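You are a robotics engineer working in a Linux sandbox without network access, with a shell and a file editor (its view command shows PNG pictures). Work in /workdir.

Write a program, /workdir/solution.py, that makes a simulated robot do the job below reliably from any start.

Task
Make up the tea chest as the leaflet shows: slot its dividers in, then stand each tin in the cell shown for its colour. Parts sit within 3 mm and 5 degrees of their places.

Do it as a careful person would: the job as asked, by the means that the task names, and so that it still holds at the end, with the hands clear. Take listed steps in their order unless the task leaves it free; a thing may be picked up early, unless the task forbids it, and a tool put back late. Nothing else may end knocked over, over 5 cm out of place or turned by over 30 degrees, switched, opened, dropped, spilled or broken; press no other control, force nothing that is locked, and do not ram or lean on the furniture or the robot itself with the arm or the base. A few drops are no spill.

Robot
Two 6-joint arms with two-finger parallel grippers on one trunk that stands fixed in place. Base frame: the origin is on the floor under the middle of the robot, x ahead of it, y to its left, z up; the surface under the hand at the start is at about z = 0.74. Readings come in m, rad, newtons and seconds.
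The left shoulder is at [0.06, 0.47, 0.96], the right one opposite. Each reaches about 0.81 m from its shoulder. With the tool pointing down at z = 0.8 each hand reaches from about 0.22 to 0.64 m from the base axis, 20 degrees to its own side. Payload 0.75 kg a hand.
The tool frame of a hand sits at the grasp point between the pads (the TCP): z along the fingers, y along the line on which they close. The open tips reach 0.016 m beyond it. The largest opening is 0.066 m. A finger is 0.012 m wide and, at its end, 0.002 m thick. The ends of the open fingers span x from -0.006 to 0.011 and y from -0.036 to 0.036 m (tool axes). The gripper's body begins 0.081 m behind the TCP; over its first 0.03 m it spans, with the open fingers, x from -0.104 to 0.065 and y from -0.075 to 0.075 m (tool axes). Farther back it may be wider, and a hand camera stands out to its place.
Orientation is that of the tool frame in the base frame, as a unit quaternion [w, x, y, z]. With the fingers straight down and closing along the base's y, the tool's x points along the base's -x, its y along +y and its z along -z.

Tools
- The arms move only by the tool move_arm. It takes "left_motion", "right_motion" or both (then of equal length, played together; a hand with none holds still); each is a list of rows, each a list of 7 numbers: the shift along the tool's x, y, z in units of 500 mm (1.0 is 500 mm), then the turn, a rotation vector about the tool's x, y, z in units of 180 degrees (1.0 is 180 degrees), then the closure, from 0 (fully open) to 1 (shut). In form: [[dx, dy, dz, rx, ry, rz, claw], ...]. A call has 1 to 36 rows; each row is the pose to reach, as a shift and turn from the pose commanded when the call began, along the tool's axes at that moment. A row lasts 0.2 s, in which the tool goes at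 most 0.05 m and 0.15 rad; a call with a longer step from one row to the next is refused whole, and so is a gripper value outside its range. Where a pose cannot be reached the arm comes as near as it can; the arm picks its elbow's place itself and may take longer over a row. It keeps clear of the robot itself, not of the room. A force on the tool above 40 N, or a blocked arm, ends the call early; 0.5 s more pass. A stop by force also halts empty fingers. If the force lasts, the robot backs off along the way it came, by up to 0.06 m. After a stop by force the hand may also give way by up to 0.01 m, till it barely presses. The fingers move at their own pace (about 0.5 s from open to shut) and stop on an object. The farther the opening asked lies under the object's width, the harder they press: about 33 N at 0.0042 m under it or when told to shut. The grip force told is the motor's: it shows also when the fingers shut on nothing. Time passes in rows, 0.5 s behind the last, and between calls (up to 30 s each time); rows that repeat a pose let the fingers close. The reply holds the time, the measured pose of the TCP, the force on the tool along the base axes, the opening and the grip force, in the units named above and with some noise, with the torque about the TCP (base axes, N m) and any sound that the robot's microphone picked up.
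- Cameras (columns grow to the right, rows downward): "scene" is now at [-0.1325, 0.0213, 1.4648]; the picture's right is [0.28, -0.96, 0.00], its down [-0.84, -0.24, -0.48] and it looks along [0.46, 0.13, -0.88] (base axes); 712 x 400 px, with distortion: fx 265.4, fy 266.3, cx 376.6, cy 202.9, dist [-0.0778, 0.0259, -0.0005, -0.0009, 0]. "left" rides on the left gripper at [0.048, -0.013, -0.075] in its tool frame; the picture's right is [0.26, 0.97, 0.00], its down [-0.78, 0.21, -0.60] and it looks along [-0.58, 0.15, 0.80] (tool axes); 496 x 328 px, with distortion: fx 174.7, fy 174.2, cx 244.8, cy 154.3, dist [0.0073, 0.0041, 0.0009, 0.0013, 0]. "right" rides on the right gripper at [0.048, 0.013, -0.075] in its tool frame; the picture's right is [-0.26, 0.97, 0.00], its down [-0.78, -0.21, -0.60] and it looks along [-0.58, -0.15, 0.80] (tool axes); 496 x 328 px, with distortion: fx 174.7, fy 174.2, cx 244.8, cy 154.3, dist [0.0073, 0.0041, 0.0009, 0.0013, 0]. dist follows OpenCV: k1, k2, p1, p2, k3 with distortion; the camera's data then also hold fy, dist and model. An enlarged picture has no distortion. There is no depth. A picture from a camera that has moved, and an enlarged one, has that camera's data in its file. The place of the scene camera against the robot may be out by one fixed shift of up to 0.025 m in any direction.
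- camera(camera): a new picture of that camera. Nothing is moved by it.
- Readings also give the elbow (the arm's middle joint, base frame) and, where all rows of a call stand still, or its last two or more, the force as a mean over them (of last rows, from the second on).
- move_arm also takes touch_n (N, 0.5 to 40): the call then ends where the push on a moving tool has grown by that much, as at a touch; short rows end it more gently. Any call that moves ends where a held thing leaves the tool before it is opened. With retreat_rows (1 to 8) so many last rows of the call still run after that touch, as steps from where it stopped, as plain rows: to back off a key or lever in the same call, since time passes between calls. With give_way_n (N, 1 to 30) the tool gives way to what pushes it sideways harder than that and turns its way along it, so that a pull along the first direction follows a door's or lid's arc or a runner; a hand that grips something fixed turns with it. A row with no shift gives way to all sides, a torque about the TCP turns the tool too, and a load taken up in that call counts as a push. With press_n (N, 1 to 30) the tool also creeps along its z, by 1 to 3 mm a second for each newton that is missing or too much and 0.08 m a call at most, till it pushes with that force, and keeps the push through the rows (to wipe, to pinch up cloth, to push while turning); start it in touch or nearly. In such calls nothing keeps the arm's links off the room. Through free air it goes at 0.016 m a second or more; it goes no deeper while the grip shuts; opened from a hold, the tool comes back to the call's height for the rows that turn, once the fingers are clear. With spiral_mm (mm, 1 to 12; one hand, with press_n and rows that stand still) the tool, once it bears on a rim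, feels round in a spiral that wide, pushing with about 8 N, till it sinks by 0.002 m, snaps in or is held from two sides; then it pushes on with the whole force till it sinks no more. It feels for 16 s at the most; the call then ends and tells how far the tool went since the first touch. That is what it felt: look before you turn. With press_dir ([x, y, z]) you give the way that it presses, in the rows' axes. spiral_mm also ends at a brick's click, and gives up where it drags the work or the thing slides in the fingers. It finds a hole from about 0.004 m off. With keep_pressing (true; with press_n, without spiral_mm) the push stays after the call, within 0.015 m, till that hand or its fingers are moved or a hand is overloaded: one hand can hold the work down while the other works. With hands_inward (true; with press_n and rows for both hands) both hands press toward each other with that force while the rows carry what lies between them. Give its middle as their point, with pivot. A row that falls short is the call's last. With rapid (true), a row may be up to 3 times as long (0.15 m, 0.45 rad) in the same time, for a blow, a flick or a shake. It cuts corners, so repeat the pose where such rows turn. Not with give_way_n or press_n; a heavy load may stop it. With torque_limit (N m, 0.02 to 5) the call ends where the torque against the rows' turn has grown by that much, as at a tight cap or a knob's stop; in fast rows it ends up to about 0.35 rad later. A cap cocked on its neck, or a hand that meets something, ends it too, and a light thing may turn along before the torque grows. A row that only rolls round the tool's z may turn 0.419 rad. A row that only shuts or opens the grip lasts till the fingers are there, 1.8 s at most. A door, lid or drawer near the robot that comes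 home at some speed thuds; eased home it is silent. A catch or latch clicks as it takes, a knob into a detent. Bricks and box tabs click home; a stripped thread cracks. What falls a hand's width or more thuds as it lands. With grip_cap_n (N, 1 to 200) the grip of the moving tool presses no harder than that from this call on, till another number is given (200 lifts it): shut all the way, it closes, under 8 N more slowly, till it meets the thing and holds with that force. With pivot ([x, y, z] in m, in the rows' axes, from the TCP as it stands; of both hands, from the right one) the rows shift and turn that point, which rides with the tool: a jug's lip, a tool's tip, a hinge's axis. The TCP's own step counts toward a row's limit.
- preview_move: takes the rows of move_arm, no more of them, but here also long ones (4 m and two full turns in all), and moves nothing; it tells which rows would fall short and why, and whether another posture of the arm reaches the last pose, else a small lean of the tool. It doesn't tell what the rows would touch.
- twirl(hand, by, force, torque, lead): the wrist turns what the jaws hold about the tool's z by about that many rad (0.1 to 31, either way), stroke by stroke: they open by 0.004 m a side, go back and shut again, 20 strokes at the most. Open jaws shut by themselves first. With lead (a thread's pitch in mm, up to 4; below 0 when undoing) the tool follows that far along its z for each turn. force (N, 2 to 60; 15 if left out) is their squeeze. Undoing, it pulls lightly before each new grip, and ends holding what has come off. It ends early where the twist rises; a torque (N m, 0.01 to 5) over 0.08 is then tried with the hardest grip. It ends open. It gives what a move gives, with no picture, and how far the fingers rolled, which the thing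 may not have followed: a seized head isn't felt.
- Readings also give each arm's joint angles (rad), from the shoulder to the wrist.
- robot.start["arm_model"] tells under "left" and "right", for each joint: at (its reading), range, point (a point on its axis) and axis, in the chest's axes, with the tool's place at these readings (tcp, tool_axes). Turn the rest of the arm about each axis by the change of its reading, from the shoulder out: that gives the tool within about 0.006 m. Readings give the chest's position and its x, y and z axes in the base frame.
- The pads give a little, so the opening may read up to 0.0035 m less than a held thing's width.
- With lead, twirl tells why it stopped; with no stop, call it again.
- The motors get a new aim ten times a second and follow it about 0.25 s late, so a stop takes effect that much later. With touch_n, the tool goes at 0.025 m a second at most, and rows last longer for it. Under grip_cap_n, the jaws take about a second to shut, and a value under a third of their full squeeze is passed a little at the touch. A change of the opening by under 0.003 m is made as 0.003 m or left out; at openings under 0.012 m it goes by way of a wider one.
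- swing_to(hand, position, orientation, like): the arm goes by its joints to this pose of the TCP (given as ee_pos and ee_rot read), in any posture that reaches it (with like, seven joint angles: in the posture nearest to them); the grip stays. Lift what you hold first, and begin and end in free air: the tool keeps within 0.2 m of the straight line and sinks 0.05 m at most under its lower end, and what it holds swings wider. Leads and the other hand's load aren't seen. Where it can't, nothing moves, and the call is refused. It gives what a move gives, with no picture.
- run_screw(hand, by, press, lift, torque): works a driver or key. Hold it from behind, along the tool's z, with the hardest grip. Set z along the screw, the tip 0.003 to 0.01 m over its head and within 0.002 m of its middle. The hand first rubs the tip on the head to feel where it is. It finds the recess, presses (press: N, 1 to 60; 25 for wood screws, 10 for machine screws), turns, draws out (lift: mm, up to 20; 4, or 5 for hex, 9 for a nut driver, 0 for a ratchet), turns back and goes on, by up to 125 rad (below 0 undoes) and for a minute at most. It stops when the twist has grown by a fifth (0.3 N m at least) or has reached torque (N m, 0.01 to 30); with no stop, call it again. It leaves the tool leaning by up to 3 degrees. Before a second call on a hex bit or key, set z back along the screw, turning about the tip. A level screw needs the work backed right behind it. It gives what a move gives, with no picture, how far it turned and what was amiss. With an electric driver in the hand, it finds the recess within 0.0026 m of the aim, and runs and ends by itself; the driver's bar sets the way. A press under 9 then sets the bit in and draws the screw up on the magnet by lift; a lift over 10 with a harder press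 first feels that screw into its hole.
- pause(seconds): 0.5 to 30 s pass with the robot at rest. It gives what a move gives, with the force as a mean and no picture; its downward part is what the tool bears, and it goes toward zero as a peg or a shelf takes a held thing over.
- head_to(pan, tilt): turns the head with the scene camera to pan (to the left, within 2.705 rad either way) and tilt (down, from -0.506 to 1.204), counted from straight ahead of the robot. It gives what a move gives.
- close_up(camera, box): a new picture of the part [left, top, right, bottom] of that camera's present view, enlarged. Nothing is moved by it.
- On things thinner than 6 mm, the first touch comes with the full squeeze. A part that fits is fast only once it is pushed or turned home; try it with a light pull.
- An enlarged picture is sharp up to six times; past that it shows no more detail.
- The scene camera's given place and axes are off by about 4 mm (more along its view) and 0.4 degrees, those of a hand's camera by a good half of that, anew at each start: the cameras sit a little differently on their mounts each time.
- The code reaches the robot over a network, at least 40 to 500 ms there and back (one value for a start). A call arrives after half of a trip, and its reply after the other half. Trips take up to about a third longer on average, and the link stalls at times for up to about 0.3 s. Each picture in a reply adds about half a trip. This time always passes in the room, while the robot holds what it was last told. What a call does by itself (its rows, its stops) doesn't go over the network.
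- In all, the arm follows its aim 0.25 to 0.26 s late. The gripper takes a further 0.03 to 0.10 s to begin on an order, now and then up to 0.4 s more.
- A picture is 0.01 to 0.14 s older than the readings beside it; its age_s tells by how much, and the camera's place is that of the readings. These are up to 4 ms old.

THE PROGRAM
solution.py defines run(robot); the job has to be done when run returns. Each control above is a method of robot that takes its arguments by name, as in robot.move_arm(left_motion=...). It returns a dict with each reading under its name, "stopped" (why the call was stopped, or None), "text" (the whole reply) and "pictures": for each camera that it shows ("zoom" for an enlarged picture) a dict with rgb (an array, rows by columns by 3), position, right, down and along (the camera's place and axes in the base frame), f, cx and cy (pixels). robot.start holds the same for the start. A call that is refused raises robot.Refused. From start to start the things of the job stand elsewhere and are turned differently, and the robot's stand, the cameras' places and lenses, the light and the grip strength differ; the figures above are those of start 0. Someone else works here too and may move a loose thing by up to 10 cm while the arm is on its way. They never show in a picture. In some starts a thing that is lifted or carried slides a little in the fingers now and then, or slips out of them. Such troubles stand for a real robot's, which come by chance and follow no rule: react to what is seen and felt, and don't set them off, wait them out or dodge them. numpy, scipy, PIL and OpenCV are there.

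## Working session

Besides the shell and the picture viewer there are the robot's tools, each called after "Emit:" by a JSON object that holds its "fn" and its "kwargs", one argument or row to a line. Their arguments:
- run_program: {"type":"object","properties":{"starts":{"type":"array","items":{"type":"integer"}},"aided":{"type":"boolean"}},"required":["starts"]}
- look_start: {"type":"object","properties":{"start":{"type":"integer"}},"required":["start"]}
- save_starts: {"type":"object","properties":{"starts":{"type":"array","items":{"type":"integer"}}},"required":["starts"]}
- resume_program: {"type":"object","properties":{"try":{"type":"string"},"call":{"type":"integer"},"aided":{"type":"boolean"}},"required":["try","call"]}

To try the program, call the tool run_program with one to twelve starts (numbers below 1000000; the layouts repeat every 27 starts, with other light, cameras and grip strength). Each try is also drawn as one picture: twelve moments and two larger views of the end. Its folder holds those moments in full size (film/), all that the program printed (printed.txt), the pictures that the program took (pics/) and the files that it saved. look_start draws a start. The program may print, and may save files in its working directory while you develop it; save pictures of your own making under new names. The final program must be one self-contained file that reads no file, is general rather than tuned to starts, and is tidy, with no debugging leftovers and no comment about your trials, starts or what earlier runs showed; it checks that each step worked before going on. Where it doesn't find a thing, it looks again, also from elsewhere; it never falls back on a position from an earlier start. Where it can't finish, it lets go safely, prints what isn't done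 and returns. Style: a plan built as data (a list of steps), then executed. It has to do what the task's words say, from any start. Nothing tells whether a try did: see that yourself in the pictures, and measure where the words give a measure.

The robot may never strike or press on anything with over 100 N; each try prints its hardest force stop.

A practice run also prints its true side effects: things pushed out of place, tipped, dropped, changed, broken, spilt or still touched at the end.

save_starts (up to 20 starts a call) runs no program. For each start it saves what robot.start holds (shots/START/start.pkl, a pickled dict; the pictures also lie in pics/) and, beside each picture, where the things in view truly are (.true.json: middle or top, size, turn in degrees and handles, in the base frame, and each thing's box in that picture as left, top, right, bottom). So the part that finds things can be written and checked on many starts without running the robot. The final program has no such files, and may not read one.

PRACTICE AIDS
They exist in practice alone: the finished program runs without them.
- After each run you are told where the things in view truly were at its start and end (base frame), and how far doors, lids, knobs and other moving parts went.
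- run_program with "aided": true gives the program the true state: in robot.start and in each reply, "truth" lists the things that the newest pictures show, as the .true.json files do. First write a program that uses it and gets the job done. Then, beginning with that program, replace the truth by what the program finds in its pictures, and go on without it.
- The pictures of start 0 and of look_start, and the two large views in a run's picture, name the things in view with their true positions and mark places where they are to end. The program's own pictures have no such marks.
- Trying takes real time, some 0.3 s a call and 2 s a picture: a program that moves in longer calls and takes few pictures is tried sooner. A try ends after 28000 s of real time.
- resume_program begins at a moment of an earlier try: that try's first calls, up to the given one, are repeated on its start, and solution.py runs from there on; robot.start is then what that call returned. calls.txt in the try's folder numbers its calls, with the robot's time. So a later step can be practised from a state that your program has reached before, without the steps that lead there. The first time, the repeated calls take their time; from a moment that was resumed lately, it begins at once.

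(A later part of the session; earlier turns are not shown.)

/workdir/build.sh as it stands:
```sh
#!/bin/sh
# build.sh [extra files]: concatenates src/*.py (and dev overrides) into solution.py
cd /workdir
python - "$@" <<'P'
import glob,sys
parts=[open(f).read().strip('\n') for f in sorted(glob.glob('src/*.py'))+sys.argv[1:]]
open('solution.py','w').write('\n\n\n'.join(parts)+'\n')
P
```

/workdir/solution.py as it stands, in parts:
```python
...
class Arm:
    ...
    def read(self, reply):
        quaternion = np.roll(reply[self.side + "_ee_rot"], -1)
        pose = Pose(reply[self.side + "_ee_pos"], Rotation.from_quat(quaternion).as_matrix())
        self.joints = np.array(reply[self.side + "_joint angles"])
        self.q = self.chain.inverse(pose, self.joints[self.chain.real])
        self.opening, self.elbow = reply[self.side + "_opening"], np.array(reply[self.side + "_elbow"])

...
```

```bash
cd /workdir && ./build.sh && awk 'length>120{print FILENAME":"FNR": "length}' src/*.py; python -m pyflakes solution.py 2>&1 | head; python - <<'E'
import ast,re
s=open('/workdir/solution.py').read(); t=ast.parse(s)
names=set()
for n in ast.walk(t):
    if isinstance(n,(ast.FunctionDef,ast.ClassDef)): names.add(n.name)
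    if isinstance(n,ast.Name) and isinstance(n.ctx,ast.Store) and n.id.isupper(): names.add(n.id)
    if isinstance(n,ast.Attribute) and isinstance(n.ctx,ast.Store): names.add(n.attr)
    if isinstance(n,(ast.Import,ast.ImportFrom)): names|={a.asname or a.name for a in n.names}
print('used once:',[n for n in names if len(re.findall(r'\b'+n+r'\b',s))<2])
for f in ast.walk(t):
    if isinstance(f,ast.FunctionDef):
        st={n.id for n in ast.walk(f) if isinstance(n,ast.Name) and isinstance(n.ctx,ast.Store)}|{a.arg for a in f.args.args}
        ld={n.id for n in ast.walk(f) if isinstance(n,ast.Name) and isinstance(n.ctx,ast.Load)}
        u=st-ld-{'_','self'}
        if u: print(f.name,u)
print('no docstring:',[f.name for f in ast.walk(t) if isinstance(f,(ast.FunctionDef,ast.ClassDef)) and not ast.get_docstring(f) and f.end_lineno-f.lineno>7])
E
```

```text
src/c_vision.py:36: 123
src/c_vision.py:117: 122
src/e_survey.py:192: 123
src/e_survey.py:196: 122
src/f_plan.py:121: 121
src/f_plan.py:128: 127
src/f_plan.py:134: 121
src/f_plan.py:241: 124
src/f_plan.py:247: 121
src/g_lookout.py:214: 123
src/g_lookout.py:351: 127
src/g_lookout.py:354: 130
src/g_lookout.py:396: 122
src/h_job.py:64: 124
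src/h_job.py:201: 135
src/h_job.py:206: 127
python3.13: No module named pyflakes
used once: ['__call__', '__matmul__']
edges {'eye'}
no docstring: ['chest_shape', 'divider_handling', 'run', 'samples', '__init__', 'edges', 'hit', '__init__', 'project', 'refine', '__init__', 'stand', 'find_tins', 'read_leaflet', 'put_in', 'lift_hands']
```

```bash
cd /workdir && cat build.sh && wc -l src/*.py && awk 'length>120{print FILENAME": "FNR": "length}' src/*.py && free -m
```

```text
#!/bin/sh
# build.sh [extra files]: concatenates src/*.py (and dev overrides) into solution.py
cd /workdir
python - "$@" <<'P'
import glob,sys
parts=[open(f).read().strip('\n') for f in sorted(glob.glob('src/*.py'))+sys.argv[1:]]
open('solution.py','w').write('\n\n\n'.join(parts)+'\n')
P
   125 src/a_head.py
   243 src/b_shapes.py
   256 src/c_vision.py
   251 src/d_arm.py
   280 src/e_survey.py
   249 src/f_plan.py
   453 src/g_lookout.py
   369 src/h_job.py
    66 src/i_steps.py
  2292 total
src/c_vision.py: 36: 123
src/c_vision.py: 117: 122
src/e_survey.py: 192: 123
src/e_survey.py: 196: 122
src/f_plan.py: 121: 121
src/f_plan.py: 128: 127
src/f_plan.py: 134: 121
src/f_plan.py: 241: 124
src/f_plan.py: 247: 121
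src/g_lookout.py: 214: 123
src/g_lookout.py: 351: 127
src/g_lookout.py: 354: 130
src/g_lookout.py: 396: 122
src/h_job.py: 64: 124
src/h_job.py: 201: 135
src/h_job.py: 206: 127
               total        used        free      shared  buff/cache   available
Mem:            3984         424        3503          13         326        3560
Swap:              0           0           0
```

```bash
cd /workdir && cat src/f_plan.py
```

```text
# ---------------------------------------------------------------- choosing grasps

Hold = namedtuple("Hold", "pose cost")

# An arm's way with a part; it closes in with the fingers that far open, from the side that back points to.
Leg = namedtuple("Leg", "cost arm hold source target opening back", defaults=[None] * 6)

# The holds in which a part is put in, those that only get it up from where it fell, those for a hand that has to
# pass it on; the turns about its z that leave it alike, and how much the fingers open to let it go.
Handling = namedtuple("Handling", "holds makeshifts passing spins play")

LEANS = np.array([0, 10, 20, 29, 37, 46]) * DEG
ALL_ROUND = np.arange(24) * 15 * DEG
CARRY = FLOOR + TIN_H + 0.024
MEETING = np.array([0.35, 0, TABLE + 0.23])
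ATTITUDES = Rotation.from_quat(np.random.default_rng(0).normal(size=(4000, 4))).as_matrix()


def hold_with(point, axes, cost):
    """A part's pose in the tool frame, with the pads at that point of it and the tool's axes as given."""
    return Hold(Pose(point - axes @ PAD, axes).inv(), cost)


def hold_at(point, lean, cost=0.0, heading=0.0):
    return hold_with(np.array(point), hand_axes(heading, lean), cost + (lean / (20 * DEG)) ** 2)


def divider_handling(shape, offsets):
    holds = [hold_at((x, 0, BOARD_H - 0.014), lean, cost) for x, cost in offsets for lean in LEANS[:5]]
    end, spots = shape.length / 2 - 0.012, [-0.082, -0.034, -0.022, 0.022, 0.034, 0.082]
    spots = [x for x in spots if abs(x) < end]
    borders = [((x, 0, z), inward) for x in spots for z, inward in ((BOARD_H - 0.012, 0), (0.012, np.pi))]
    borders += [((-side * end, 0, BOARD_H / 2), side * np.pi / 2) for side in (-1, 1)]
    by_faces = [hold_with(np.array(point), hand_axes(0, inward + lean), 1 + 2 * lean ** 2)
                for point, inward in borders for lean in np.arange(-2, 3) * 25 * DEG]
    by_edges = [hold_with(np.array([x, depth, BOARD_H / 2]), turn(X * np.pi / 2) @ hand_axes(heading, lean),
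                          cost + 10 * abs(x) + 12 * lean ** 2)
                for x in spots for depth, cost in ((0.004, 1), (-MM, 2)) for heading in (0, np.pi)
                for lean in np.arange(-3, 4) * 12 * DEG]
    passing = [hold for hold in by_faces if hold.pose.inv()(PAD)[2] < 0.6 * BOARD_H]
    return Handling(holds, by_faces + by_edges, passing, (0, np.pi), 0.012)


def chest_handling():
    x, y, z = (CHEST_L - WALL) / 2, (CHEST_W - WALL) / 2, RIM - 0.011
    walls = [((k * PITCH, side * y, z), 0, abs(k) / 2) for k in (-1.5, -0.5, 0.5, 1.5) for side in (-1, 1)]
    walls += [((side * x, k * PITCH, z), np.pi / 2, 1) for k in (-0.5, 0.5) for side in (-1, 1)]
    holds = [hold_at(point, lean, cost, heading + back)
             for point, heading, cost in walls for back in (0, np.pi) for lean in LEANS[:3]]
    return Handling(holds, [], [], (0,), 0.015)


def tin_handling():
    holds = [hold_at((min(0.012 * np.tan(lean) - 0.5 * MM, 0.006), 0, TIN_H - depth), lean, cost)
             for depth, cost in ((0.017, 0), (0.0125, 0.7)) for lean in LEANS]
    makeshifts = [hold_with(np.array([0.004 * np.sin(lean), 0, height]), hand_axes(0, lean), 1 + cost)
                  for height, cost in ((0.016, 0), (0.028, 0.3), (0.05, 1)) for lean in wrap(ALL_ROUND)
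                  if abs(lean) > 80 * DEG or height > 0.02 and abs(lean) > 40 * DEG]
    return Handling(holds, makeshifts, holds, ALL_ROUND, 0.009)


HANDLING = {LONG: divider_handling(LONG, [(-0.015, 0), (0.015, 0), (-0.035, 0.7), (0.035, 0.7)]),
            SHORT: divider_handling(SHORT, [(-0.022, 0), (0.024, 0.2), (-0.031, 0.7), (0.036, 0.7)]),
            CHEST: chest_handling(), **dict.fromkeys(TINS.values(), tin_handling())}


def span(shape, hold):
    """How far apart the fingers stand on a part that is held so."""
    return WALL + MM if shape is CHEST else np.ptp(shape.hull[:, np.abs(hold.R[1]).argmax()])


def carried(shape, pose):
    """The pose of a part lifted to where it passes over everything."""
    return pose.shifted(Z * max(TABLE + CARRY - pose(shape.hull)[:, 2].min(), 0))


def stance(arm, shape, pose, hold, obstacles, opening=None, margin=1.0, spins=None):
    """The easiest of a part's like poses for the arm to hold it in, with its cost."""
    best, points = (np.inf, None), hand_points(opening or span(shape, hold) + HANDLING[shape].play)
    options = [spun(pose, spin) for spin in (HANDLING[shape].spins if spins is None else spins)]
    for option in sorted(options, key=lambda option: arm.chain.stretch(option @ hold.inv())):
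        low, high = option @ hold.inv(), carried(shape, option) @ hold.inv()
        cost = arm.strain(high, margin) if abs(low.R[2, 1]) < 0.2 and low.R[2, 2] < -0.55 else np.inf
        if cost < best[0] and np.isfinite(arm.strain(low, margin)):
            room = min(clearance(tool(points), obstacles) for tool in (low, high)) + 0.003 * (1 - margin)
            if room > MM and cost + 4 * MM / room < best[0]:
                best = cost + 4 * MM / room, option
    return best


def best_leg(arms, shape, source, target, obstacles, contents=()):
    """The easiest way for one arm to take an upright part, with its contents, from source to target."""
    handling, best = HANDLING[shape], Leg(np.inf)
    in_cell = isinstance(shape, Tin) and FLOOR / 2 < source.p[2] - TABLE < RIM - 0.01
    opening = min(span(shape, handling.holds[0].pose) + (handling.play if in_cell else 0.021), WIDEST)
    for hold in sorted(handling.holds, key=lambda hold: hold.cost):
        if contents and clearance((source @ hold.pose.inv())(hand_points(opening)), contents) < 0.003:
            continue
        for arm in arms:
            if hold.cost < best.cost:
                taking, start = stance(arm, shape, source, hold.pose, obstacles, opening)
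                if hold.cost + taking < best.cost:
                    leaving, end = stance(arm, shape, target, hold.pose, obstacles)
                    if hold.cost + taking + leaving < best.cost:
                        best = Leg(hold.cost + taking + leaving, arm, hold.pose, start, end, opening, Z)
    return best


def head_on_room(tool, opening, obstacles):
    """The least room that the hand has while it closes in along its fingers."""
    points = hand_points(opening)
    return min(clearance(tool(points - Z * back), obstacles) for back in (0.004, 0.02, 0.045, 0.08))


def meeting(giver, taker, shape, hold, target, obstacles):
    """The pose in which one hand best holds a part up for the other, and that one's leg from there."""
    handling, part = HANDLING[shape], Pose(MEETING)
    opening = min(span(shape, handling.holds[0].pose) + 0.021, WIDEST)
    giving, pairs = [Body(hand_shape(span(shape, hold) + handling.play), part @ hold.inv())], []
    holds = [Hold(pose, cost + stance(taker, shape, target, pose, obstacles)[0]) for pose, cost in handling.holds]
    for own, cost in [hold for hold in holds if hold.cost < 12] or [(pose, cost + 5) for pose, cost in handling.passing]:
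        rooms = [(head_on_room(spun(part, spin) @ own.inv(), opening, giving), spin) for spin in handling.spins]
        pairs += [(cost + 0.04 / room, own, spin) for room, spin in rooms if room > 0.007]
    best = None, Leg(np.inf)
    for cost, own, spin in sorted(pairs, key=lambda pair: pair[0])[:10]:
        tools = {giver: hold.inv(), taker: spun(Pose(), spin) @ own.inv()}
        astray = sum(np.linalg.norm(ATTITUDES @ (tool(arm.chain.wrist) - shape.centre)
                                    - [-0.03, 0.25 * arm.chain.shoulder[1], 0.15], axis=1) ** 2 for arm, tool in tools.items())
        for k in np.argsort(astray)[:12]:
            offer = Pose(MEETING - ATTITUDES[k] @ shape.centre, ATTITUDES[k])
            total = cost + 50 * astray[k] + sum(arm.strain(offer @ tool @ Pose(-Z * back)) / 2
                                                for arm, tool in tools.items() for back in (0, 0.1))
            if total < best[1].cost:
                best = offer, Leg(total, taker, own, spun(offer, spin), target, opening, -(offer @ tools[taker]).R[:, 2])
    return best


def rescue_leg(arms, shape, source, target, obstacles):
    """The easiest way to get a part up from however it lies, in a hold from which it can go on."""
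    handling, options = HANDLING[shape], []
    for hold, spin in product(handling.holds + handling.makeshifts, handling.spins):
        part = spun(source, spin)
        tool, opening = part @ hold.pose.inv(), span(shape, hold.pose) + 0.013
        if tool.R[2, 2] < -np.cos(52 * DEG) and tool(hand_points(opening))[:, 2].min() > TABLE - 0.003:
            room = head_on_room(tool, opening, obstacles)
            for arm in arms if room > MM else ():
                cost = max(arm.strain(pose) for pose in (tool, tool @ Pose(-Z * 0.07), tool.shifted(Z * 0.07)))
                cost += hold.cost + 4 * MM / room + 4 * tool.R[2, 1] ** 2
                options.append(Leg(cost, arm, hold.pose, part, target, opening, -tool.R[:, 2]))
    best, tried = Leg(np.inf), set()
    for leg in sorted(options, key=lambda leg: leg.cost):
        if leg.cost + 3 < best.cost and (leg.arm, leg.hold) not in tried and len(tried) < 30:
            tried.add((leg.arm, leg.hold))
            onward = stance(leg.arm, shape, target, leg.hold, obstacles)[0]
            if onward == np.inf and isinstance(shape, Tin) and any(leg.hold is hold.pose for hold in handling.holds):
                onward = 8.0
            for taker in arms:
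                if onward == np.inf and taker is not leg.arm:
                    onward = meeting(leg.arm, taker, shape, leg.hold, target, obstacles)[1].cost
            best = min(best, leg._replace(cost=leg.cost + onward / 3), key=lambda leg: leg.cost)
    return best


def coaxing_leg(arms, shape, source, obstacles):
    """The way for shut fingertips, set on top of a part that lies on the table, to draw it toward the open."""
    skin = source(shape.skin[:, 0])

    def crowding(way):
        return sum(np.exp(-other.distance(pose.inv()(skin + share * way)) / 0.015).mean()
                   for other, pose in obstacles for share in (0.3, 1))

    way = min((turn(Z * angle) @ X * 0.04 for angle in ALL_ROUND), key=crowding)
    top = np.r_[source(shape.centre)[:2], skin[:, 2].max()] - way / 4
    along, best = source.R[:, np.ptp(shape.hull, axis=0).argmax()] * shape.radius, Leg(np.inf)
    for aside, heading, lean in product((0, -0.5, 0.5), ALL_ROUND[::2], LEANS):
        axes = hand_axes(heading, lean)
        tool = Pose(top + aside * along - axes @ TIP, axes)
        room = min(head_on_room(pose, 0, obstacles) for pose in (tool, tool.shifted(way)))
        for arm in arms if room > 0.002 and skin[:, 2].min() < TABLE + 0.002 else ():
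            cost = max(arm.strain(tool.shifted(by)) for by in (way, 0, -0.1 * axes[:, 2]))
            cost += 0.02 / room + 4 * lean ** 2 + 4 * abs(aside)
            if cost < best.cost:
                best = Leg(cost, arm, tool.inv() @ source, source, source.shifted(way), 0.0, -axes[:, 2])
    return best


def free_spots(arms, near, obstacles, count=3):
    """Clear places on the table that these arms reach with ease."""
    spots = GRID[40:170:5, 60:380:5].reshape(-1, 3)
    room = np.min([shape.distance(pose.inv()(spots + Z * height))
                   for shape, pose in obstacles for height in (0.015, 0.06)], axis=0)
    far = np.max([np.linalg.norm((spots - arm.chain.shoulder)[:, :2], axis=1) for arm in arms], axis=0)
    cost = np.maximum(far, 0.5) + 0.15 * np.linalg.norm(spots - near, axis=1) - 0.7 * np.minimum(room, 0.075)
    chosen = []
    for k in np.argsort(cost):
        if room[k] > TIN_R + 0.02 and all(np.linalg.norm(spots[k] - spot.p) > 0.06 for spot in chosen):
            chosen.append(Pose(spots[k]))
        if len(chosen) == count:
            break
    return chosen


def first_leg(arms, shape, source, target, obstacles):
    """The way straight to the target or, where that is too hard, the way to a stop on the table."""
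    best = best_leg(arms, shape, source, target, obstacles)
    if best.cost > 5.5 and isinstance(shape, Tin):
        for first in arms:
            for second in arms:
                for spot in free_spots((first, second), target.p, obstacles):
                    leg = best_leg([first], shape, source, spot, obstacles)
                    if leg.cost + 2 < best.cost:
                        total = leg.cost + 2 + best_leg([second], shape, spot, target, obstacles).cost
                        best = leg._replace(cost=total) if total < best.cost else best
    return best


def hardship(arms, shape, place, chests):
    """For each pose of the chest, how hard the place in it is to reach."""
    handling = HANDLING[shape]
    spins = (np.arange(4) * 90 + [[30], [45], [60]]).ravel() * DEG if isinstance(shape, Tin) else handling.spins
    raised = place.shifted(Z * (CARRY - place.p[2]))
    wrists = np.array([(spun(raised, spin) @ hold.pose.inv())(arms[0].chain.wrist)
                       for hold in handling.holds for spin in spins])
    costs = np.repeat([hold.cost for hold in handling.holds], len(spins))
    shoulders = np.array([[chest.inv()(arm.chain.shoulder) for arm in arms] for chest in chests])
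    stretch = np.linalg.norm(shoulders[:, :, None] - wrists, axis=3)
    return (costs + reach_cost(stretch)).min((1, 2))


def chest_shift(arms, chest, tasks, contents, obstacles):
    """A short way to draw the chest to where all tasks (arms, shape, place) are within easy reach."""
    steps = np.arange(-8, 9) * 0.014
    moves = np.stack(np.meshgrid(steps, steps, np.arange(-6, 7) * 8 * DEG), -1).reshape(-1, 3)
    chests = [chest.turned(Z * angle).shifted((dx, dy, 0)) for dx, dy, angle in moves]
    far, angle = np.hypot(moves[:, 0], moves[:, 1]), np.abs(moves[:, 2])
    cost = far / 0.015 + angle / (12 * DEG) + 10 * ((far > 0.045) | (angle > 25 * DEG))
    for hands, shape, place in tasks:
        hard = hardship(hands, shape, place, chests)
        cost += 0.2 * hard + 3 * np.maximum(hard - (4 if isinstance(shape, Tin) else 2), 0)
    staying = cost[len(cost) // 2]
    shell = np.vstack([box_points(np.array([-CHEST_L, CHEST_L, -CHEST_W, CHEST_W, z, z]) / 2, 0.008) for z in (0.03, 0.08)])
    room = min(0.012, clearance(chest(shell), obstacles) - MM)
    for k in np.argsort(cost)[:600]:
        way = [chest.towards(chests[k], share) for share in np.linspace(0.15, 1, 7)]
        if cost[k] < staying and all(clearance(pose(shell), obstacles) > room for pose in way):
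            leg = best_leg(arms, CHEST, chest, chests[k], obstacles, contents)
            if leg.arm and all(clearance((pose @ leg.hold.inv())(hand_points(WALL)), obstacles) > 0.004 for pose in way):
                return leg
    return None
```

```bash
cd /workdir && cat src/h_job.py src/i_steps.py
```

```text
# ---------------------------------------------------------------- the work of the hands

class Job(Lookout):
    """The things that can be done on the table."""

    # ------------------------------------------------------------ taking and carrying

    def bring(self, arm, pose):
        """Carries the held part to above a pose."""
        self.go(arm, arm.within_reach(carried(SHAPES[arm.held], pose) @ arm.hold.inv()))

    def hover(self, shape, leg):
        """Brings the open hand to where it is to close in from."""
        arm, goal = leg.arm, leg.source @ leg.hold.inv()
        lowest = max(TABLE + CARRY, leg.source(shape.hull)[:, 2].max() + 0.025)
        rise = max(0.055, lowest - goal(hand_points(WIDEST))[:, 2].min())
        arm.claw = 0.0
        self.go(arm, arm.within_reach(goal.shifted(leg.back * rise / leg.back[2])))

    def close_on(self, name, part, leg):
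        """Brings the fingers round a part and shuts them."""
        arm, shape, goal = leg.arm, SHAPES[name], part @ leg.hold.inv()
        arm.follow(goal.shifted(leg.back * 0.02), goal.shifted(leg.back * 0.006), pace=0.005)
        arm.follow(goal, pace=0.003, free=leg.back[2] == 1)
        if np.linalg.norm(arm.tool.p - goal.p) > 0.007:
            raise Trouble(f"the fingers did not get round the {name}")
        arm.grip(0.0)
        arm.held, arm.width, arm.source = name, span(shape, leg.hold), part
        arm.hold = leg.hold if shape is CHEST else squared(shape, arm.tool.inv() @ part)
        arm.check_grip()

    def grasp(self, name, leg, hands=()):
        """Closes in on a part, looking at it twice on the way, and grips it."""
        arm, shape = leg.arm, SHAPES[name]
        self.loose[name] = Body(shape, leg.source)
        view, blur = arm.look(), anywhere(arm.tool.p, 1.2 * MM, 0.3 * DEG)
        if name in self.racked():
            self.sight_stand(view, blur)
        goal = self.sight_loose(view, name, blur, 0.2, hands) @ leg.hold.inv()
        proud = min(((leg.source(shape.hull) - goal(PAD)) @ leg.back).max(), 0.028)
        arm.grip(leg.opening)
        arm.follow(*[goal.shifted(leg.back * gap) for gap in (0.045, proud + 0.012)], pace=0.008)
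        self.close_on(name, self.sight_loose(arm.look(), name, blur / 2, 0.2, hands), leg)
        del self.loose[name]

    def take(self, name, leg):
        """Grips a part, and lifts it unless it only has to be set right."""
        self.misses[name] += 1
        self.hover(SHAPES[name], leg)
        self.grasp(name, leg)
        self.misses[name] = 0
        if not self.under_way(leg.arm):
            self.lift(leg.arm)

    def coax(self, name, leg):
        """Sets the shut fingertips on a part that no hand can get round, and draws it a little way."""
        arm = leg.arm
        self.hover(SHAPES[name], leg)
        start = self.sight_loose(arm.look(), name, anywhere(arm.tool.p, 1.2 * MM, 0.3 * DEG), 0.2) @ leg.hold.inv()
        end = start.shifted(leg.target.p - leg.source.p)
        del self.loose[name]
        arm.grip(leg.opening)
        arm.follow(start.shifted(leg.back * 0.012), pace=0.006)
        arm.follow(start, start.shifted(-Z * 0.005), end.shifted(-Z * 0.005), end.shifted(Z * 0.01), pace=0.002, free=False)
        arm.rise(CARRY)

    def hand_over(self, giver, offer, leg):
        """Passes the held part to the other hand in the air."""
        name, taker = giver.held, leg.arm
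        giver.rise(max(MEETING[2] - giver.tool.p[2], 0.01))
        giver.travel(offer @ giver.hold.inv())
        self.check_hold(giver)
        leg = leg._replace(source=giver.tool @ giver.hold @ offer.inv() @ leg.source)
        goal, taker.claw = leg.source @ leg.hold.inv(), 0.0
        taker.travel(goal.shifted(leg.back * 0.12))
        taker.follow(goal.shifted(leg.back * 0.065))
        try:
            self.grasp(name, leg, [giver.hand])
        finally:
            self.loose.pop(name, None)
            spare = giver if taker.held else taker
            spare.held = None
            spare.grip(WIDEST if spare is taker else giver.width + HANDLING[SHAPES[name]].play)
            spare.back_off(0.08)
        giver.park()
        self.check_hold(taker)

    def under_way(self, arm):
        return begun(SHAPES[arm.held], (self.chest @ self.places[arm.held]).inv() @ arm.tool @ arm.hold)

    def lift(self, arm):
        """Lifts the part a little to try the hold, and then to where it passes over everything."""
        name, taken, source = arm.held, arm.hold, arm.source
        arm.rise(0.02, pace=0.004, free=False)
        self.check_hold(arm)
        part, slid = arm.tool @ arm.hold, np.linalg.norm(arm.hold.inv()(PAD) - taken.inv()(PAD))
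        if slid > 0.012 or source.tilt < 3 * DEG and (slid > 0.006 or taken.gap(arm.hold)[1] > 7 * DEG):
            self.release_at(arm, part.shifted(Z * (source.p - part.p)))
            raise Trouble(f"the {name} slid in the fingers")
        arm.rise(carried(SHAPES[name], part).p[2] - part.p[2])

    def let_go(self, arm):
        arm.grip(arm.width + HANDLING[SHAPES[arm.held]].play)
        arm.held = None
        arm.rise(0.025, pace=0.005, free=False)
        arm.rise(0.03)

    def release_at(self, arm, pose):
        """Lowers the held part till it stands at a pose, and leaves it there."""
        arm.follow(pose.shifted(-Z * MM) @ arm.hold.inv(), pace=0.002, free=False)
        self.loose[arm.held] = Body(SHAPES[arm.held], pose)
        self.let_go(arm)

    def set_down(self, arm, spot):
        self.bring(arm, spot)
        self.check_hold(arm)
        arm.follow(spot.shifted(Z * 0.014) @ arm.hold.inv())
        self.release_at(arm, spot)

    def put_aside(self, arm):
        """Stands the held part on a clear spot of the table or, where its hold forbids that, lays it back."""
        shape, obstacles = SHAPES[arm.held], self.everything()
        waist = np.linspace(-X, X, 12) * shape.hull[:, 0].max() + Z * 0.025
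        for spot in free_spots([arm], arm.tool.p, obstacles, count=12):
            spins = [spin for spin in ALL_ROUND if clearance(spun(spot, spin)(waist), obstacles) > 0.012]
            pose = stance(arm, shape, spot, arm.hold, obstacles, margin=0.5, spins=spins)[1]
            if pose:
                return self.set_down(arm, pose)
        if arm.source(shape.hull)[:, 2].min() > TABLE + CARRY:
            raise Trouble(f"there is no room to put the {arm.held} down")
        self.set_down(arm, arm.source)

    def chest_leg(self):
        """The way to draw the chest to where the places still empty can be reached, if that is needed."""
        tasks = []
        for name in self.missing():
            hands = [arm for arm in self.arms if name not in self.racked() or
                     hardship([arm], SHAPES[name], Pose(), [self.loose[name].pose])[0] < 4]
            tasks.append((hands or self.arms, SHAPES[name], self.places[name]))
        if all(hardship(*task, [self.chest])[0] < (7 if isinstance(task[1], Tin) else 4) for task in tasks):
            return None
        return chest_shift(self.arms, self.chest, tasks, self.inside(self.chest), self.others())

    def shift_chest(self):
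        """Takes the chest by a wall and draws it within reach; tells whether it did."""
        self.survey()
        leg = self.chest_leg()
        if not leg:
            return False
        arm = leg.arm
        self.hover(CHEST, leg)
        doubt = np.vstack([anywhere(arm.tool.p, 1.2 * MM, 0.3 * DEG), along_table(self.chest.p, MM, 0.3 * DEG)])
        chest = self.sight_chest(arm.look(), self.chest, doubt).pose
        arm.grip(leg.opening)
        try:
            self.close_on("chest", chest, leg)
            arm.follow(leg.target @ self.chest.inv() @ arm.tool, pace=0.004, free=False)
            self.chest = leg.target
        finally:
            arm.held, arm.width = "chest", WALL
            self.let_go(arm)
        self.survey()
        if self.chest.gap(leg.target)[0] > 0.015:
            raise Trouble("the chest did not come along")
        return True

    def fetch(self, name):
        """Picks a part up, by way of a stop on the table where no arm reaches both it and its place."""
        for attempt in range(4):
            self.survey()
            self.locate(name)
            if name in self.fitted:
                return None
            shape, source = self.loose[name]
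            free = [arm for arm in self.arms if not arm.held]
            errand = (free, shape, source, self.chest @ self.places[name], self.everything(name))
            leg = Leg(np.inf)
            if source.tilt < 8 * DEG:
                leg = first_leg(*errand)
                if attempt == 0 and leg.cost > 14 and self.shift_chest():
                    continue
            if not leg.arm:
                leg = rescue_leg(*errand)
            if not leg.arm:
                leg = coaxing_leg(free, shape, source, self.everything(name))
                if not leg.arm:
                    break
                self.coax(name, leg)
                continue
            self.take(name, leg)
            if leg.target.p[2] > TABLE + FLOOR / 2:
                return leg.arm
            self.set_down(leg.arm, leg.target)
        raise Trouble(f"no arm has a clear way to bring the {name} to its place")

    # ------------------------------------------------------------ putting in

    def post_watcher(self, arm, place):
        """Brings the free hand to where its camera sees the side of the part that is to go in there."""
        watcher, point = self.partner(arm), place.p + Z * 0.04
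        busy = cKDTree(np.vstack([(pose @ arm.hold.inv())(hand_points(WIDEST)) for pose in (place, carried(SHAPES[arm.held], place))]))
        toward, options = np.sign(point[1] - watcher.chain.shoulder[1]), []
        for heading, slant, distance in product(np.arange(30, 151, 15) * DEG, (62 * DEG, 52 * DEG), (0.28, 0.34, 0.42)):
            pose = watcher.facing(point, toward * heading, slant, distance)
            cost, points = watcher.strain(pose), pose(hand_points(WIDEST))
            if np.isfinite(cost) and clearance(points, self.everything(), 0.03) > 0.025 and busy.query(points)[0].min() > 0.06:
                edge_on = abs(hand_axes(toward * heading)[:, 0] @ place.R[:, 0])
                options.append((cost + 5 * edge_on ** 2 + 10 * distance - 3 * slant, pose))
        if options:
            watcher.claw = 0.0
            watcher.travel(min(options, key=lambda option: option[0])[1])

    def press_home(self, arm, home):
        """Pushes the part straight down from where it is; tells whether it got to its seat."""
        for share in (0.3, 0.4, 0.6, 1.0):
            goal = Pose(arm.tool.p + Z * share * (home.p[2] - MM - arm.tool.p[2]), home.R)
            arm.follow(goal, pace=0.003, free=False)
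            if arm.tool.p[2] - goal.p[2] > 0.0045:
                return False
        return True

    def slot(self, arm, place):
        """Lowers one end of the divider into its groove, then the other, and pushes it home."""
        length, end = SHAPES[arm.held].length, np.sign(arm.hold.inv()(PAD)[0])
        corner, rise = X * end * length / 2, np.sqrt(length * 0.6 * MM)
        aside, askew, push, swept, stuck = np.zeros(3), 0.0, 2.3 * MM, False, 0

        def tool(depth, gap, tilt=rise / length):
            """The near corner that deep in its groove, that far from the groove's back, the far one raised."""
            shift = X * end * (0.5 * MM - gap - max(depth, 0) * tilt) + Z * (BOARD_H - depth)
            return seat @ Pose().turned(Y * end * tilt + Z * askew, corner).shifted(shift) @ arm.hold.inv()

        self.post_watcher(arm, self.chest @ place)
        for number in range(18):
            seat = self.observe(arm, place, loose=number == 0)
            near, far = (seat.inv() @ arm.tool @ arm.hold)([corner, -corner])
            near_depth, far_depth = BOARD_H - near[2], BOARD_H - far[2]
            if min(near_depth, far_depth) > BOARD_H - 2 * MM:
                return
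            if stuck > 3:
                break
            if near_depth < -0.025:
                arm.follow(tool(-0.015, 1.5 * MM))
            elif stuck % 2 and min(near_depth, far_depth) < 0.016:
                arm.rise(max(near_depth, far_depth) + 0.014, pace=0.003, free=False)
                aside, askew, push, swept, stuck = np.zeros(3), 0.0, 2.3 * MM, False, stuck + 1
            elif near_depth < 1.8 * MM or abs(near[1]) > 1.3 * MM and near_depth < 0.008:
                if near_depth > -0.003:
                    aside[:2] -= 0.6 * (near - corner + X * end * MM)[:2]
                    arm.follow(tool(-0.012, 1.5 * MM), pace=0.004, free=False)
                for depth, free in ((-0.003, True), (0.004, False)):
                    arm.follow(tool(depth, 1.5 * MM).shifted(seat.R @ aside), pace=0.002, free=free)
            elif far_depth < 1.8 * MM:
                on_rim, steep = far_depth > -MM, near_depth - far_depth > 1.6 * rise
                if on_rim and abs(far[0]) < length / 2 + 0.8 * MM and not swept and not steep:
                    for share in (0.7, 1.6):
                        askew = share * end * np.copysign(max(abs(far[1]), MM), far[1]) / length
                        arm.follow(tool(rise + 0.0045, -push), pace=0.001, free=False)
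                    askew, swept = askew / 4, True
                    continue
                if on_rim:
                    push, swept = min(push + 0.7 * MM, 4.5 * MM), False
                    arm.follow(tool(0.0055, 0), pace=0.003, free=False)
                arm.follow(tool(0.005, -push), tool(rise + 0.0045, -push), pace=0.001, free=False)
            else:
                askew = 0.0
                arm.follow(tool(0.7 * max(near_depth, far_depth) + 0.3 * min(near_depth, far_depth), 0.5 * MM, 0),
                           pace=0.002, free=False)
                stuck += not self.press_home(arm, tool(BOARD_H, 0.5 * MM, 0))
        raise Trouble(f"the {arm.held} does not go in")

    def lower(self, arm, place):
        """Lowers the tin into its cell; where it meets an edge, lifts it, looks and tries a little aside."""
        def tool(height):
            return seat.shifted(Z * height + aside) @ arm.hold.inv()

        for aside in np.array([(0, 0, 0), (0, 0, 0), (1, 1, 0), (-1, -1, 0), (1, -1, 0), (-1, 1, 0), (0, 0, 0)]) * MM:
            seat = self.observe(arm, place, loose=True)
            height = (seat.inv() @ arm.tool @ arm.hold).p[2]
            if height < 0.008:
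                return self.centre(arm, seat)
            arm.follow(tool(np.clip(height, BOARD_H + 0.011, BOARD_H + 0.03)), tool(BOARD_H + 0.011), pace=0.007)
            arm.follow(tool(BOARD_H + 0.004), pace=0.003)
            arm.follow(tool(BOARD_H - 0.007), pace=0.002, free=False)
            if arm.tool.p[2] - tool(BOARD_H - 0.007).p[2] > 0.0035 or not self.press_home(arm, tool(0.005)):
                arm.rise(tool(BOARD_H + 0.015).p[2] - arm.tool.p[2], pace=0.005, free=False)
                if self.partner(arm).resting:
                    self.post_watcher(arm, seat)
        raise Trouble(f"the {arm.held} does not go in")

    def centre(self, arm, seat):
        """Stands the tin on the floor of its cell, again and again till it is in the middle."""
        aside = np.zeros(3)
        for near_enough in np.linspace(0.7, 1.4, 8) * MM:
            for height in (0.005, -0.5 * MM):
                arm.follow(seat.shifted(aside + Z * height) @ arm.hold.inv(), pace=0.002, free=False)
            miss = ((arm.tool @ arm.hold)(Tin.centre) - seat(Tin.centre)) * [1, 1, 0]
            if np.linalg.norm(miss) < near_enough:
                return
            aside = 0.8 * aside - 0.5 * miss

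    def confirm(self, arm, name):
        """Checks with the hand's camera that the part sits in its place."""
        arm.grip(WIDEST)
        view, part = arm.look(), Body(SHAPES[name], self.chest @ self.places[name])
        chest = self.sight_chest(view, self.chest, anywhere(arm.tool.p, 1.5 * MM, 0.3 * DEG), [part]).pose
        if not seated(part.shape, self.sight_placed(view, name, chest), slack=MM):
            raise Trouble(f"the {name} is not seated")
        self.fitted[name] = Body(part.shape, self.places[name])

    def line_up(self, arm, place):
        """Brings the held part to above its place, by way of the other hand if need be; gives the arm and the pose."""
        name, shape, obstacles = arm.held, SHAPES[arm.held], self.everything()
        for _ in range(4):
            target = stance(arm, shape, place, arm.hold, obstacles, margin=0.2)[1]
            if target:
                self.bring(arm, target)
                fell = name not in DIVIDERS and arm.source.tilt > 3 * DEG
                if not fell or right_way_round([arm.look()], arm.tool @ arm.hold, []) > -0.15:
                    return arm, target
                arm.hold, arm.source = end_for_end(shape, arm.hold), end_for_end(shape, arm.source)
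            offer, leg = meeting(arm, self.partner(arm), shape, arm.hold, place, obstacles)
            if not leg.arm or leg.arm.held:
                break
            self.hand_over(arm, offer, leg)
            arm = leg.arm
        self.put_aside(arm)
        raise Trouble(f"the {name} cannot go in as it was held")

    def put_in(self, name):
        arm = next((arm for arm in self.arms if arm.held == name), None) or self.fetch(name)
        if name in self.fitted:
            return
        place = self.chest @ self.places[name]
        if self.under_way(arm):
            spin = (place.inv() @ arm.tool @ arm.hold).yaw
            target = spun(place, np.pi * round(spin / np.pi) if name in DIVIDERS else spin)
        else:
            arm, target = self.line_up(arm, place)
        (self.slot if name in DIVIDERS else self.lower)(arm, self.chest.inv() @ target)
        self.let_go(arm)
        self.confirm(arm, name)

    # ------------------------------------------------------------ when something has gone wrong

    def lift_hands(self):
        for arm in self.arms:
            if not arm.resting:
                with suppress(Trouble):
                    arm.check_grip()
                if arm.held and self.under_way(arm) and (arm.tool @ arm.hold).p[2] < TABLE + FLOOR + 0.006:
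                    self.let_go(arm)
                if not arm.held and arm.claw == 1:
                    arm.grip(min(arm.opening + 0.012, WIDEST))
                arm.rise(max(0.002, TABLE + CARRY + TIN_H - arm.tool.p[2]), pace=0.006, free=False)

    def recover(self):
        """Gets the hands clear and, if one still holds a part, looks at the table afresh."""
        self.lift_hands()
        if any(arm.held for arm in self.arms):
            self.survey()

    def stand_down(self):
        """Leaves both hands empty and out of the way."""
        self.recover()
        for arm in self.arms:
            if arm.held:
                self.put_aside(arm)
            arm.park()
# ---------------------------------------------------------------- the plan

# Where a step is needed, the steps after it have to wait for it.
Step = namedtuple("Step", "title action arguments needed")
TRIES, ROUNDS = 5, 3

PREPARATION = [Step("find the chest", Job.take_bearings, (), True),
               Step("read the leaflet", Job.read_leaflet, (), True),
               Step("find the dividers and the tins", Job.survey, (), True),
               Step("bring the chest within reach", Job.shift_chest, (), False)]
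STAND_DOWN = Step("take the hands away", Job.stand_down, (), False)


def slotting(job):
    """The leaflet's steps for the dividers that are not in yet, the long one first."""
    return [Step(f"slot in the {name}", Job.put_in, (name,), SHAPES[name] is LONG)
            for name in DIVIDERS if name not in job.fitted]


def filling(job):
    """The leaflet's steps for the tins that are not in yet, those with the cells hardest to reach first."""
    tins = [name for name in TIN_NAMES if name not in job.fitted]
    if set(tins) <= set(job.places):
        tins.sort(key=lambda name: -hardship(job.arms, SHAPES[name], job.places[name], [job.chest])[0])
    return [Step(f"stand the {name} in its cell", Job.put_in, (name,), False) for name in tins]


STAGES = [(slotting, Step("look the dividers over", Job.inspect, (DIVIDERS,), False)),
          (filling, Step("look the tins over", Job.inspect, (TIN_NAMES,), False))]


def attempt(job, step):
    """Does a step, trying it again after trouble; tells whether it worked."""
    for number in range(TRIES):
        try:
            if number:
                job.recover()
            step.action(job, *step.arguments)
            return True
        except (Trouble, job.robot.Refused) as trouble:
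            job.reasons[step.title] = str(trouble)
    if step is not STAND_DOWN:
        attempt(job, STAND_DOWN)
    return False


def carry_out(job, steps):
    """Does the steps in turn, up to a needed one that fails; gives the steps that are left."""
    for number, step in enumerate(steps):
        if not attempt(job, step) and step.needed:
            return steps[number:]
    return []


def run(robot):
    job = Job(robot)
    left = carry_out(job, PREPARATION)
    for steps, check in STAGES:
        for _ in range(ROUNDS):
            if steps(job) and not left:
                carry_out(job, steps(job) + [check])
        left += steps(job)
    if not attempt(job, STAND_DOWN):
        left.append(STAND_DOWN)
    for step in left:
        print(f"Not done: {step.title} ({job.reasons.get(step.title, 'it has to wait for an earlier step')}).")
```

```bash
cd /workdir && sed -n 30,40p src/c_vision.py; echo ...; sed -n 112,120p src/c_vision.py; echo ...; sed -n 175,205p src/e_survey.py; echo ...; sed -n 208,218p src/g_lookout.py; echo ...; sed -n 340,360p src/g_lookout.py; echo ...; sed -n 390,400p src/g_lookout.py; cat dev/ed.py
```

```text
        return unit(np.dstack([(pixels - self.c) / self.f, np.ones(pixels.shape[:2])]) @ self.pose.R.T)

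    def news(self, before):
        """How clearly each pixel differs from an earlier picture that was taken from the same place."""
        pixels, near = before.project(self.pose.p + self.rays()), np.ones((3, 3))
        low, high = (before.sample(pixels, bound(before.smooth, near)) for bound in (cv2.erode, cv2.dilate))
        return np.clip(np.abs(np.log((self.smooth + 8) / (np.clip(self.smooth, low, high) + 8))).max(2) / 0.06 - 0.7, 0, 1)

    def sample(self, pixels, image=None):
        pixels = np.asarray(pixels, np.float32)
        flat = pixels.reshape(-1, 2)
...
    points, directions, serial, ink, bulge = (np.concatenate(column) for column in zip(*parts))
    pixels = view.project(points)
    tangent = view.project(points + MM * directions) - pixels
    stride = np.ceil(spacing / np.maximum(np.linalg.norm(tangent, axis=1), 0.2)).astype(int)
    keep = view.shows(pixels) & (serial % stride == 0) & ((points - eye) @ view.pose.R[:, 2] > 0.02)
    points, directions, pixels, tangent, ink, bulge = (v[keep] for v in (points, directions, pixels, tangent, ink, bulge))
    printed = ink.any(1)
    if not len(points):
        return points, pixels, pixels, ink, printed
...
                near = np.linalg.norm(points - point, axis=2) < self.shape.radius + 0.01
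                point = np.average(points[near], axis=0, weights=colour[near] ** 2 + 1e-6)
            mass[near] = mass[index] = colour[near] = 0
            yield point

    def sweep(self, pose, reach):
        """How well the picture shows the part within reach of a pose, and the pose shifted across the view to there."""
        view, eye, centre = self.view, self.view.pose.p, pose(self.shape.centre)
        scale = view.f[0] / max(view.pose.inv()(centre)[2], 0.05)
        corners = cv2.convexHull(view.project(pose(self.shape.hull)).astype(np.float32))[:, 0]
        sides = np.roll(corners, -1, 0) - corners
        run = np.r_[0, np.cumsum(np.linalg.norm(sides, axis=1))]
        side, share = np.divmod(np.interp(np.arange(48) / 48 * run[-1], run, np.arange(len(run))), 1)
        side = side.astype(int)
        rim, out = corners[side] + share[:, None] * sides[side], unit(sides[side][:, ::-1] * [1, -1])
        area = np.maximum(self.shape.skin[:, 1] @ pose.R.T @ unit(eye - centre), 0)
        probes = np.vstack([rim, rim + out * (1.5 + 0.003 * scale), view.project(pose(self.shape.skin[area > 0, 0]))])
        layer = np.r_[np.round(np.arctan2(out[:, 1], out[:, 0]) * 8 / np.pi) % 8, np.full(len(probes) - 48, 8)].astype(int)
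        weights = np.r_[np.full(48, 1 / 48), np.full(48, -0.6 / 48), 0.6 * area[area > 0] / (area.sum() + 0.1)]
        half, stride = int(min(reach * scale, self.MARGIN / 2)) + 1, int(scale * 0.001) + 1
        windows = sliding_window_view(self.layers, (2 * half + 1,) * 2, axis=(1, 2))[..., ::stride, ::stride]
        column, row = np.clip(np.round(probes) + self.MARGIN - half, 0, np.array(windows.shape[2:0:-1]) - 1).astype(int).T
        total = np.tensordot(np.float32(weights / 100), windows[layer, row, column], 1)
        down, right = np.array(np.unravel_index(total.argmax(), total.shape)) * stride - half
        return Found(total.max(), pose.shifted(view.pose.R @ [right, down, 0] / scale))

    def lowered(self, pose, height):
        """The pose slid along the line of sight till the part's lowest point is that high over the table."""
        ray = pose(self.shape.centre) - self.view.pose.p
        return pose.shifted(ray / ray[2] * (TABLE + height - pose(self.shape.hull)[:, 2].min()))

...
        self.sight_loose(view, name, blur, 0.48)

    def sight_placed(self, view, name, chest):
        """The pose against its place of a part that is in it, or nearly."""
        shape, place = SHAPES[name], chest @ self.places[name]
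        along, across, _ = place.R.T
        play = np.vstack([slides(along * 0.5 * MM, across * 0.4 * MM, Z * 2.5 * MM), swivels(place.p, across * 1.5 * DEG)])
        if name not in DIVIDERS:
            play = slides(X * 2 * MM, Y * 2 * MM)
        freedoms = np.vstack([play, anywhere(place.p, 0.2 * MM, 0.2 * DEG)])
        around = [Body(CHEST, chest)] + moved([body for other, body in self.fitted.items() if other != name], chest)
...
        own = arm.look()
        arm.check_grip()
        scene = self.overhead(arm.tool.p + CUBE * 0.105)
        doubt = anywhere(arm.tool.p, 1.5 * MM, 0.3 * DEG)
        self.sight_held(arm, own, [(scene, doubt)], 0 * doubt, self.everything(), True)

    def observe(self, arm, place, loose=False):
        """Finds how the part sits in the fingers, and gives its place as this hand sees it."""
        own, watcher = arm.look(), self.partner(arm)
        arm.check_grip()
        held = Body(SHAPES[arm.held], arm.tool @ arm.hold)
        region = np.vstack([pose(held.shape.hull) + 0.015 * step for pose in (held.pose, self.chest @ place) for step in CUBE])
        nudge, sights = along_table(self.chest.p, 0.003, 1 * DEG), []
        with suppress(Trouble):
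            scene, blur = self.overhead(np.vstack([region, self.chest(CHEST.hull)])), anywhere(self.chest.p, 0.6 * MM, 0.15 * DEG)
            sights.append((scene, self.sight_chest(scene, self.chest, np.vstack([blur, nudge]), [held], 0.55, 150)))
            self.chest, nudge = level(sights[0][1].pose), nudge / 8
        if not watcher.resting:
            with suppress(Trouble):
                side, blur = watcher.look(region), anywhere(region.mean(0), 0.0025, 0.4 * DEG)
                side.blank_arm(arm)
...
                    break

    def label_side(self, view, chest):
        """Evidence that the label is on the chest's -y wall (above 0) or on its +y wall (below 0)."""
        evidence = 0.0
        for side in (-1, 1):
            points = chest([(x, side * CHEST_W / 2, 0.026) for x in (-0.08, -0.06, 0.06, 0.08, -0.03, -0.01, 0.01, 0.03)])
            pixels, rays = view.project(points), unit(points - view.pose.p)
            reach = cast(view.pose.p, rays, [Body(CHEST, chest)] + self.others())[0]
            seen = view.shows(pixels) & (reach > np.linalg.norm(points - view.pose.p, axis=1) - 0.002)
            if -side * (rays @ chest.R[:, 1]).mean() > 0.2 and seen[:4].sum() > 1 and seen[4:].sum() > 2:
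def sub(f,a,b,n=1):
    s=open(f).read(); assert s.count(a)>=1,(f,a); open(f,'w').write(s.replace(a,b,n))
def cut(f,a,b,new):
    s=open(f).read(); i=s.index(a); j=s.index(b,i) if b else len(s); open(f,'w').write(s[:i]+new+s[j:])
A,B,C,D,E,P,G,H,I=['/workdir/src/'+n+'.py' for n in 'a_head b_shapes c_vision d_arm e_survey f_plan g_lookout h_job i_steps'.split()]
```

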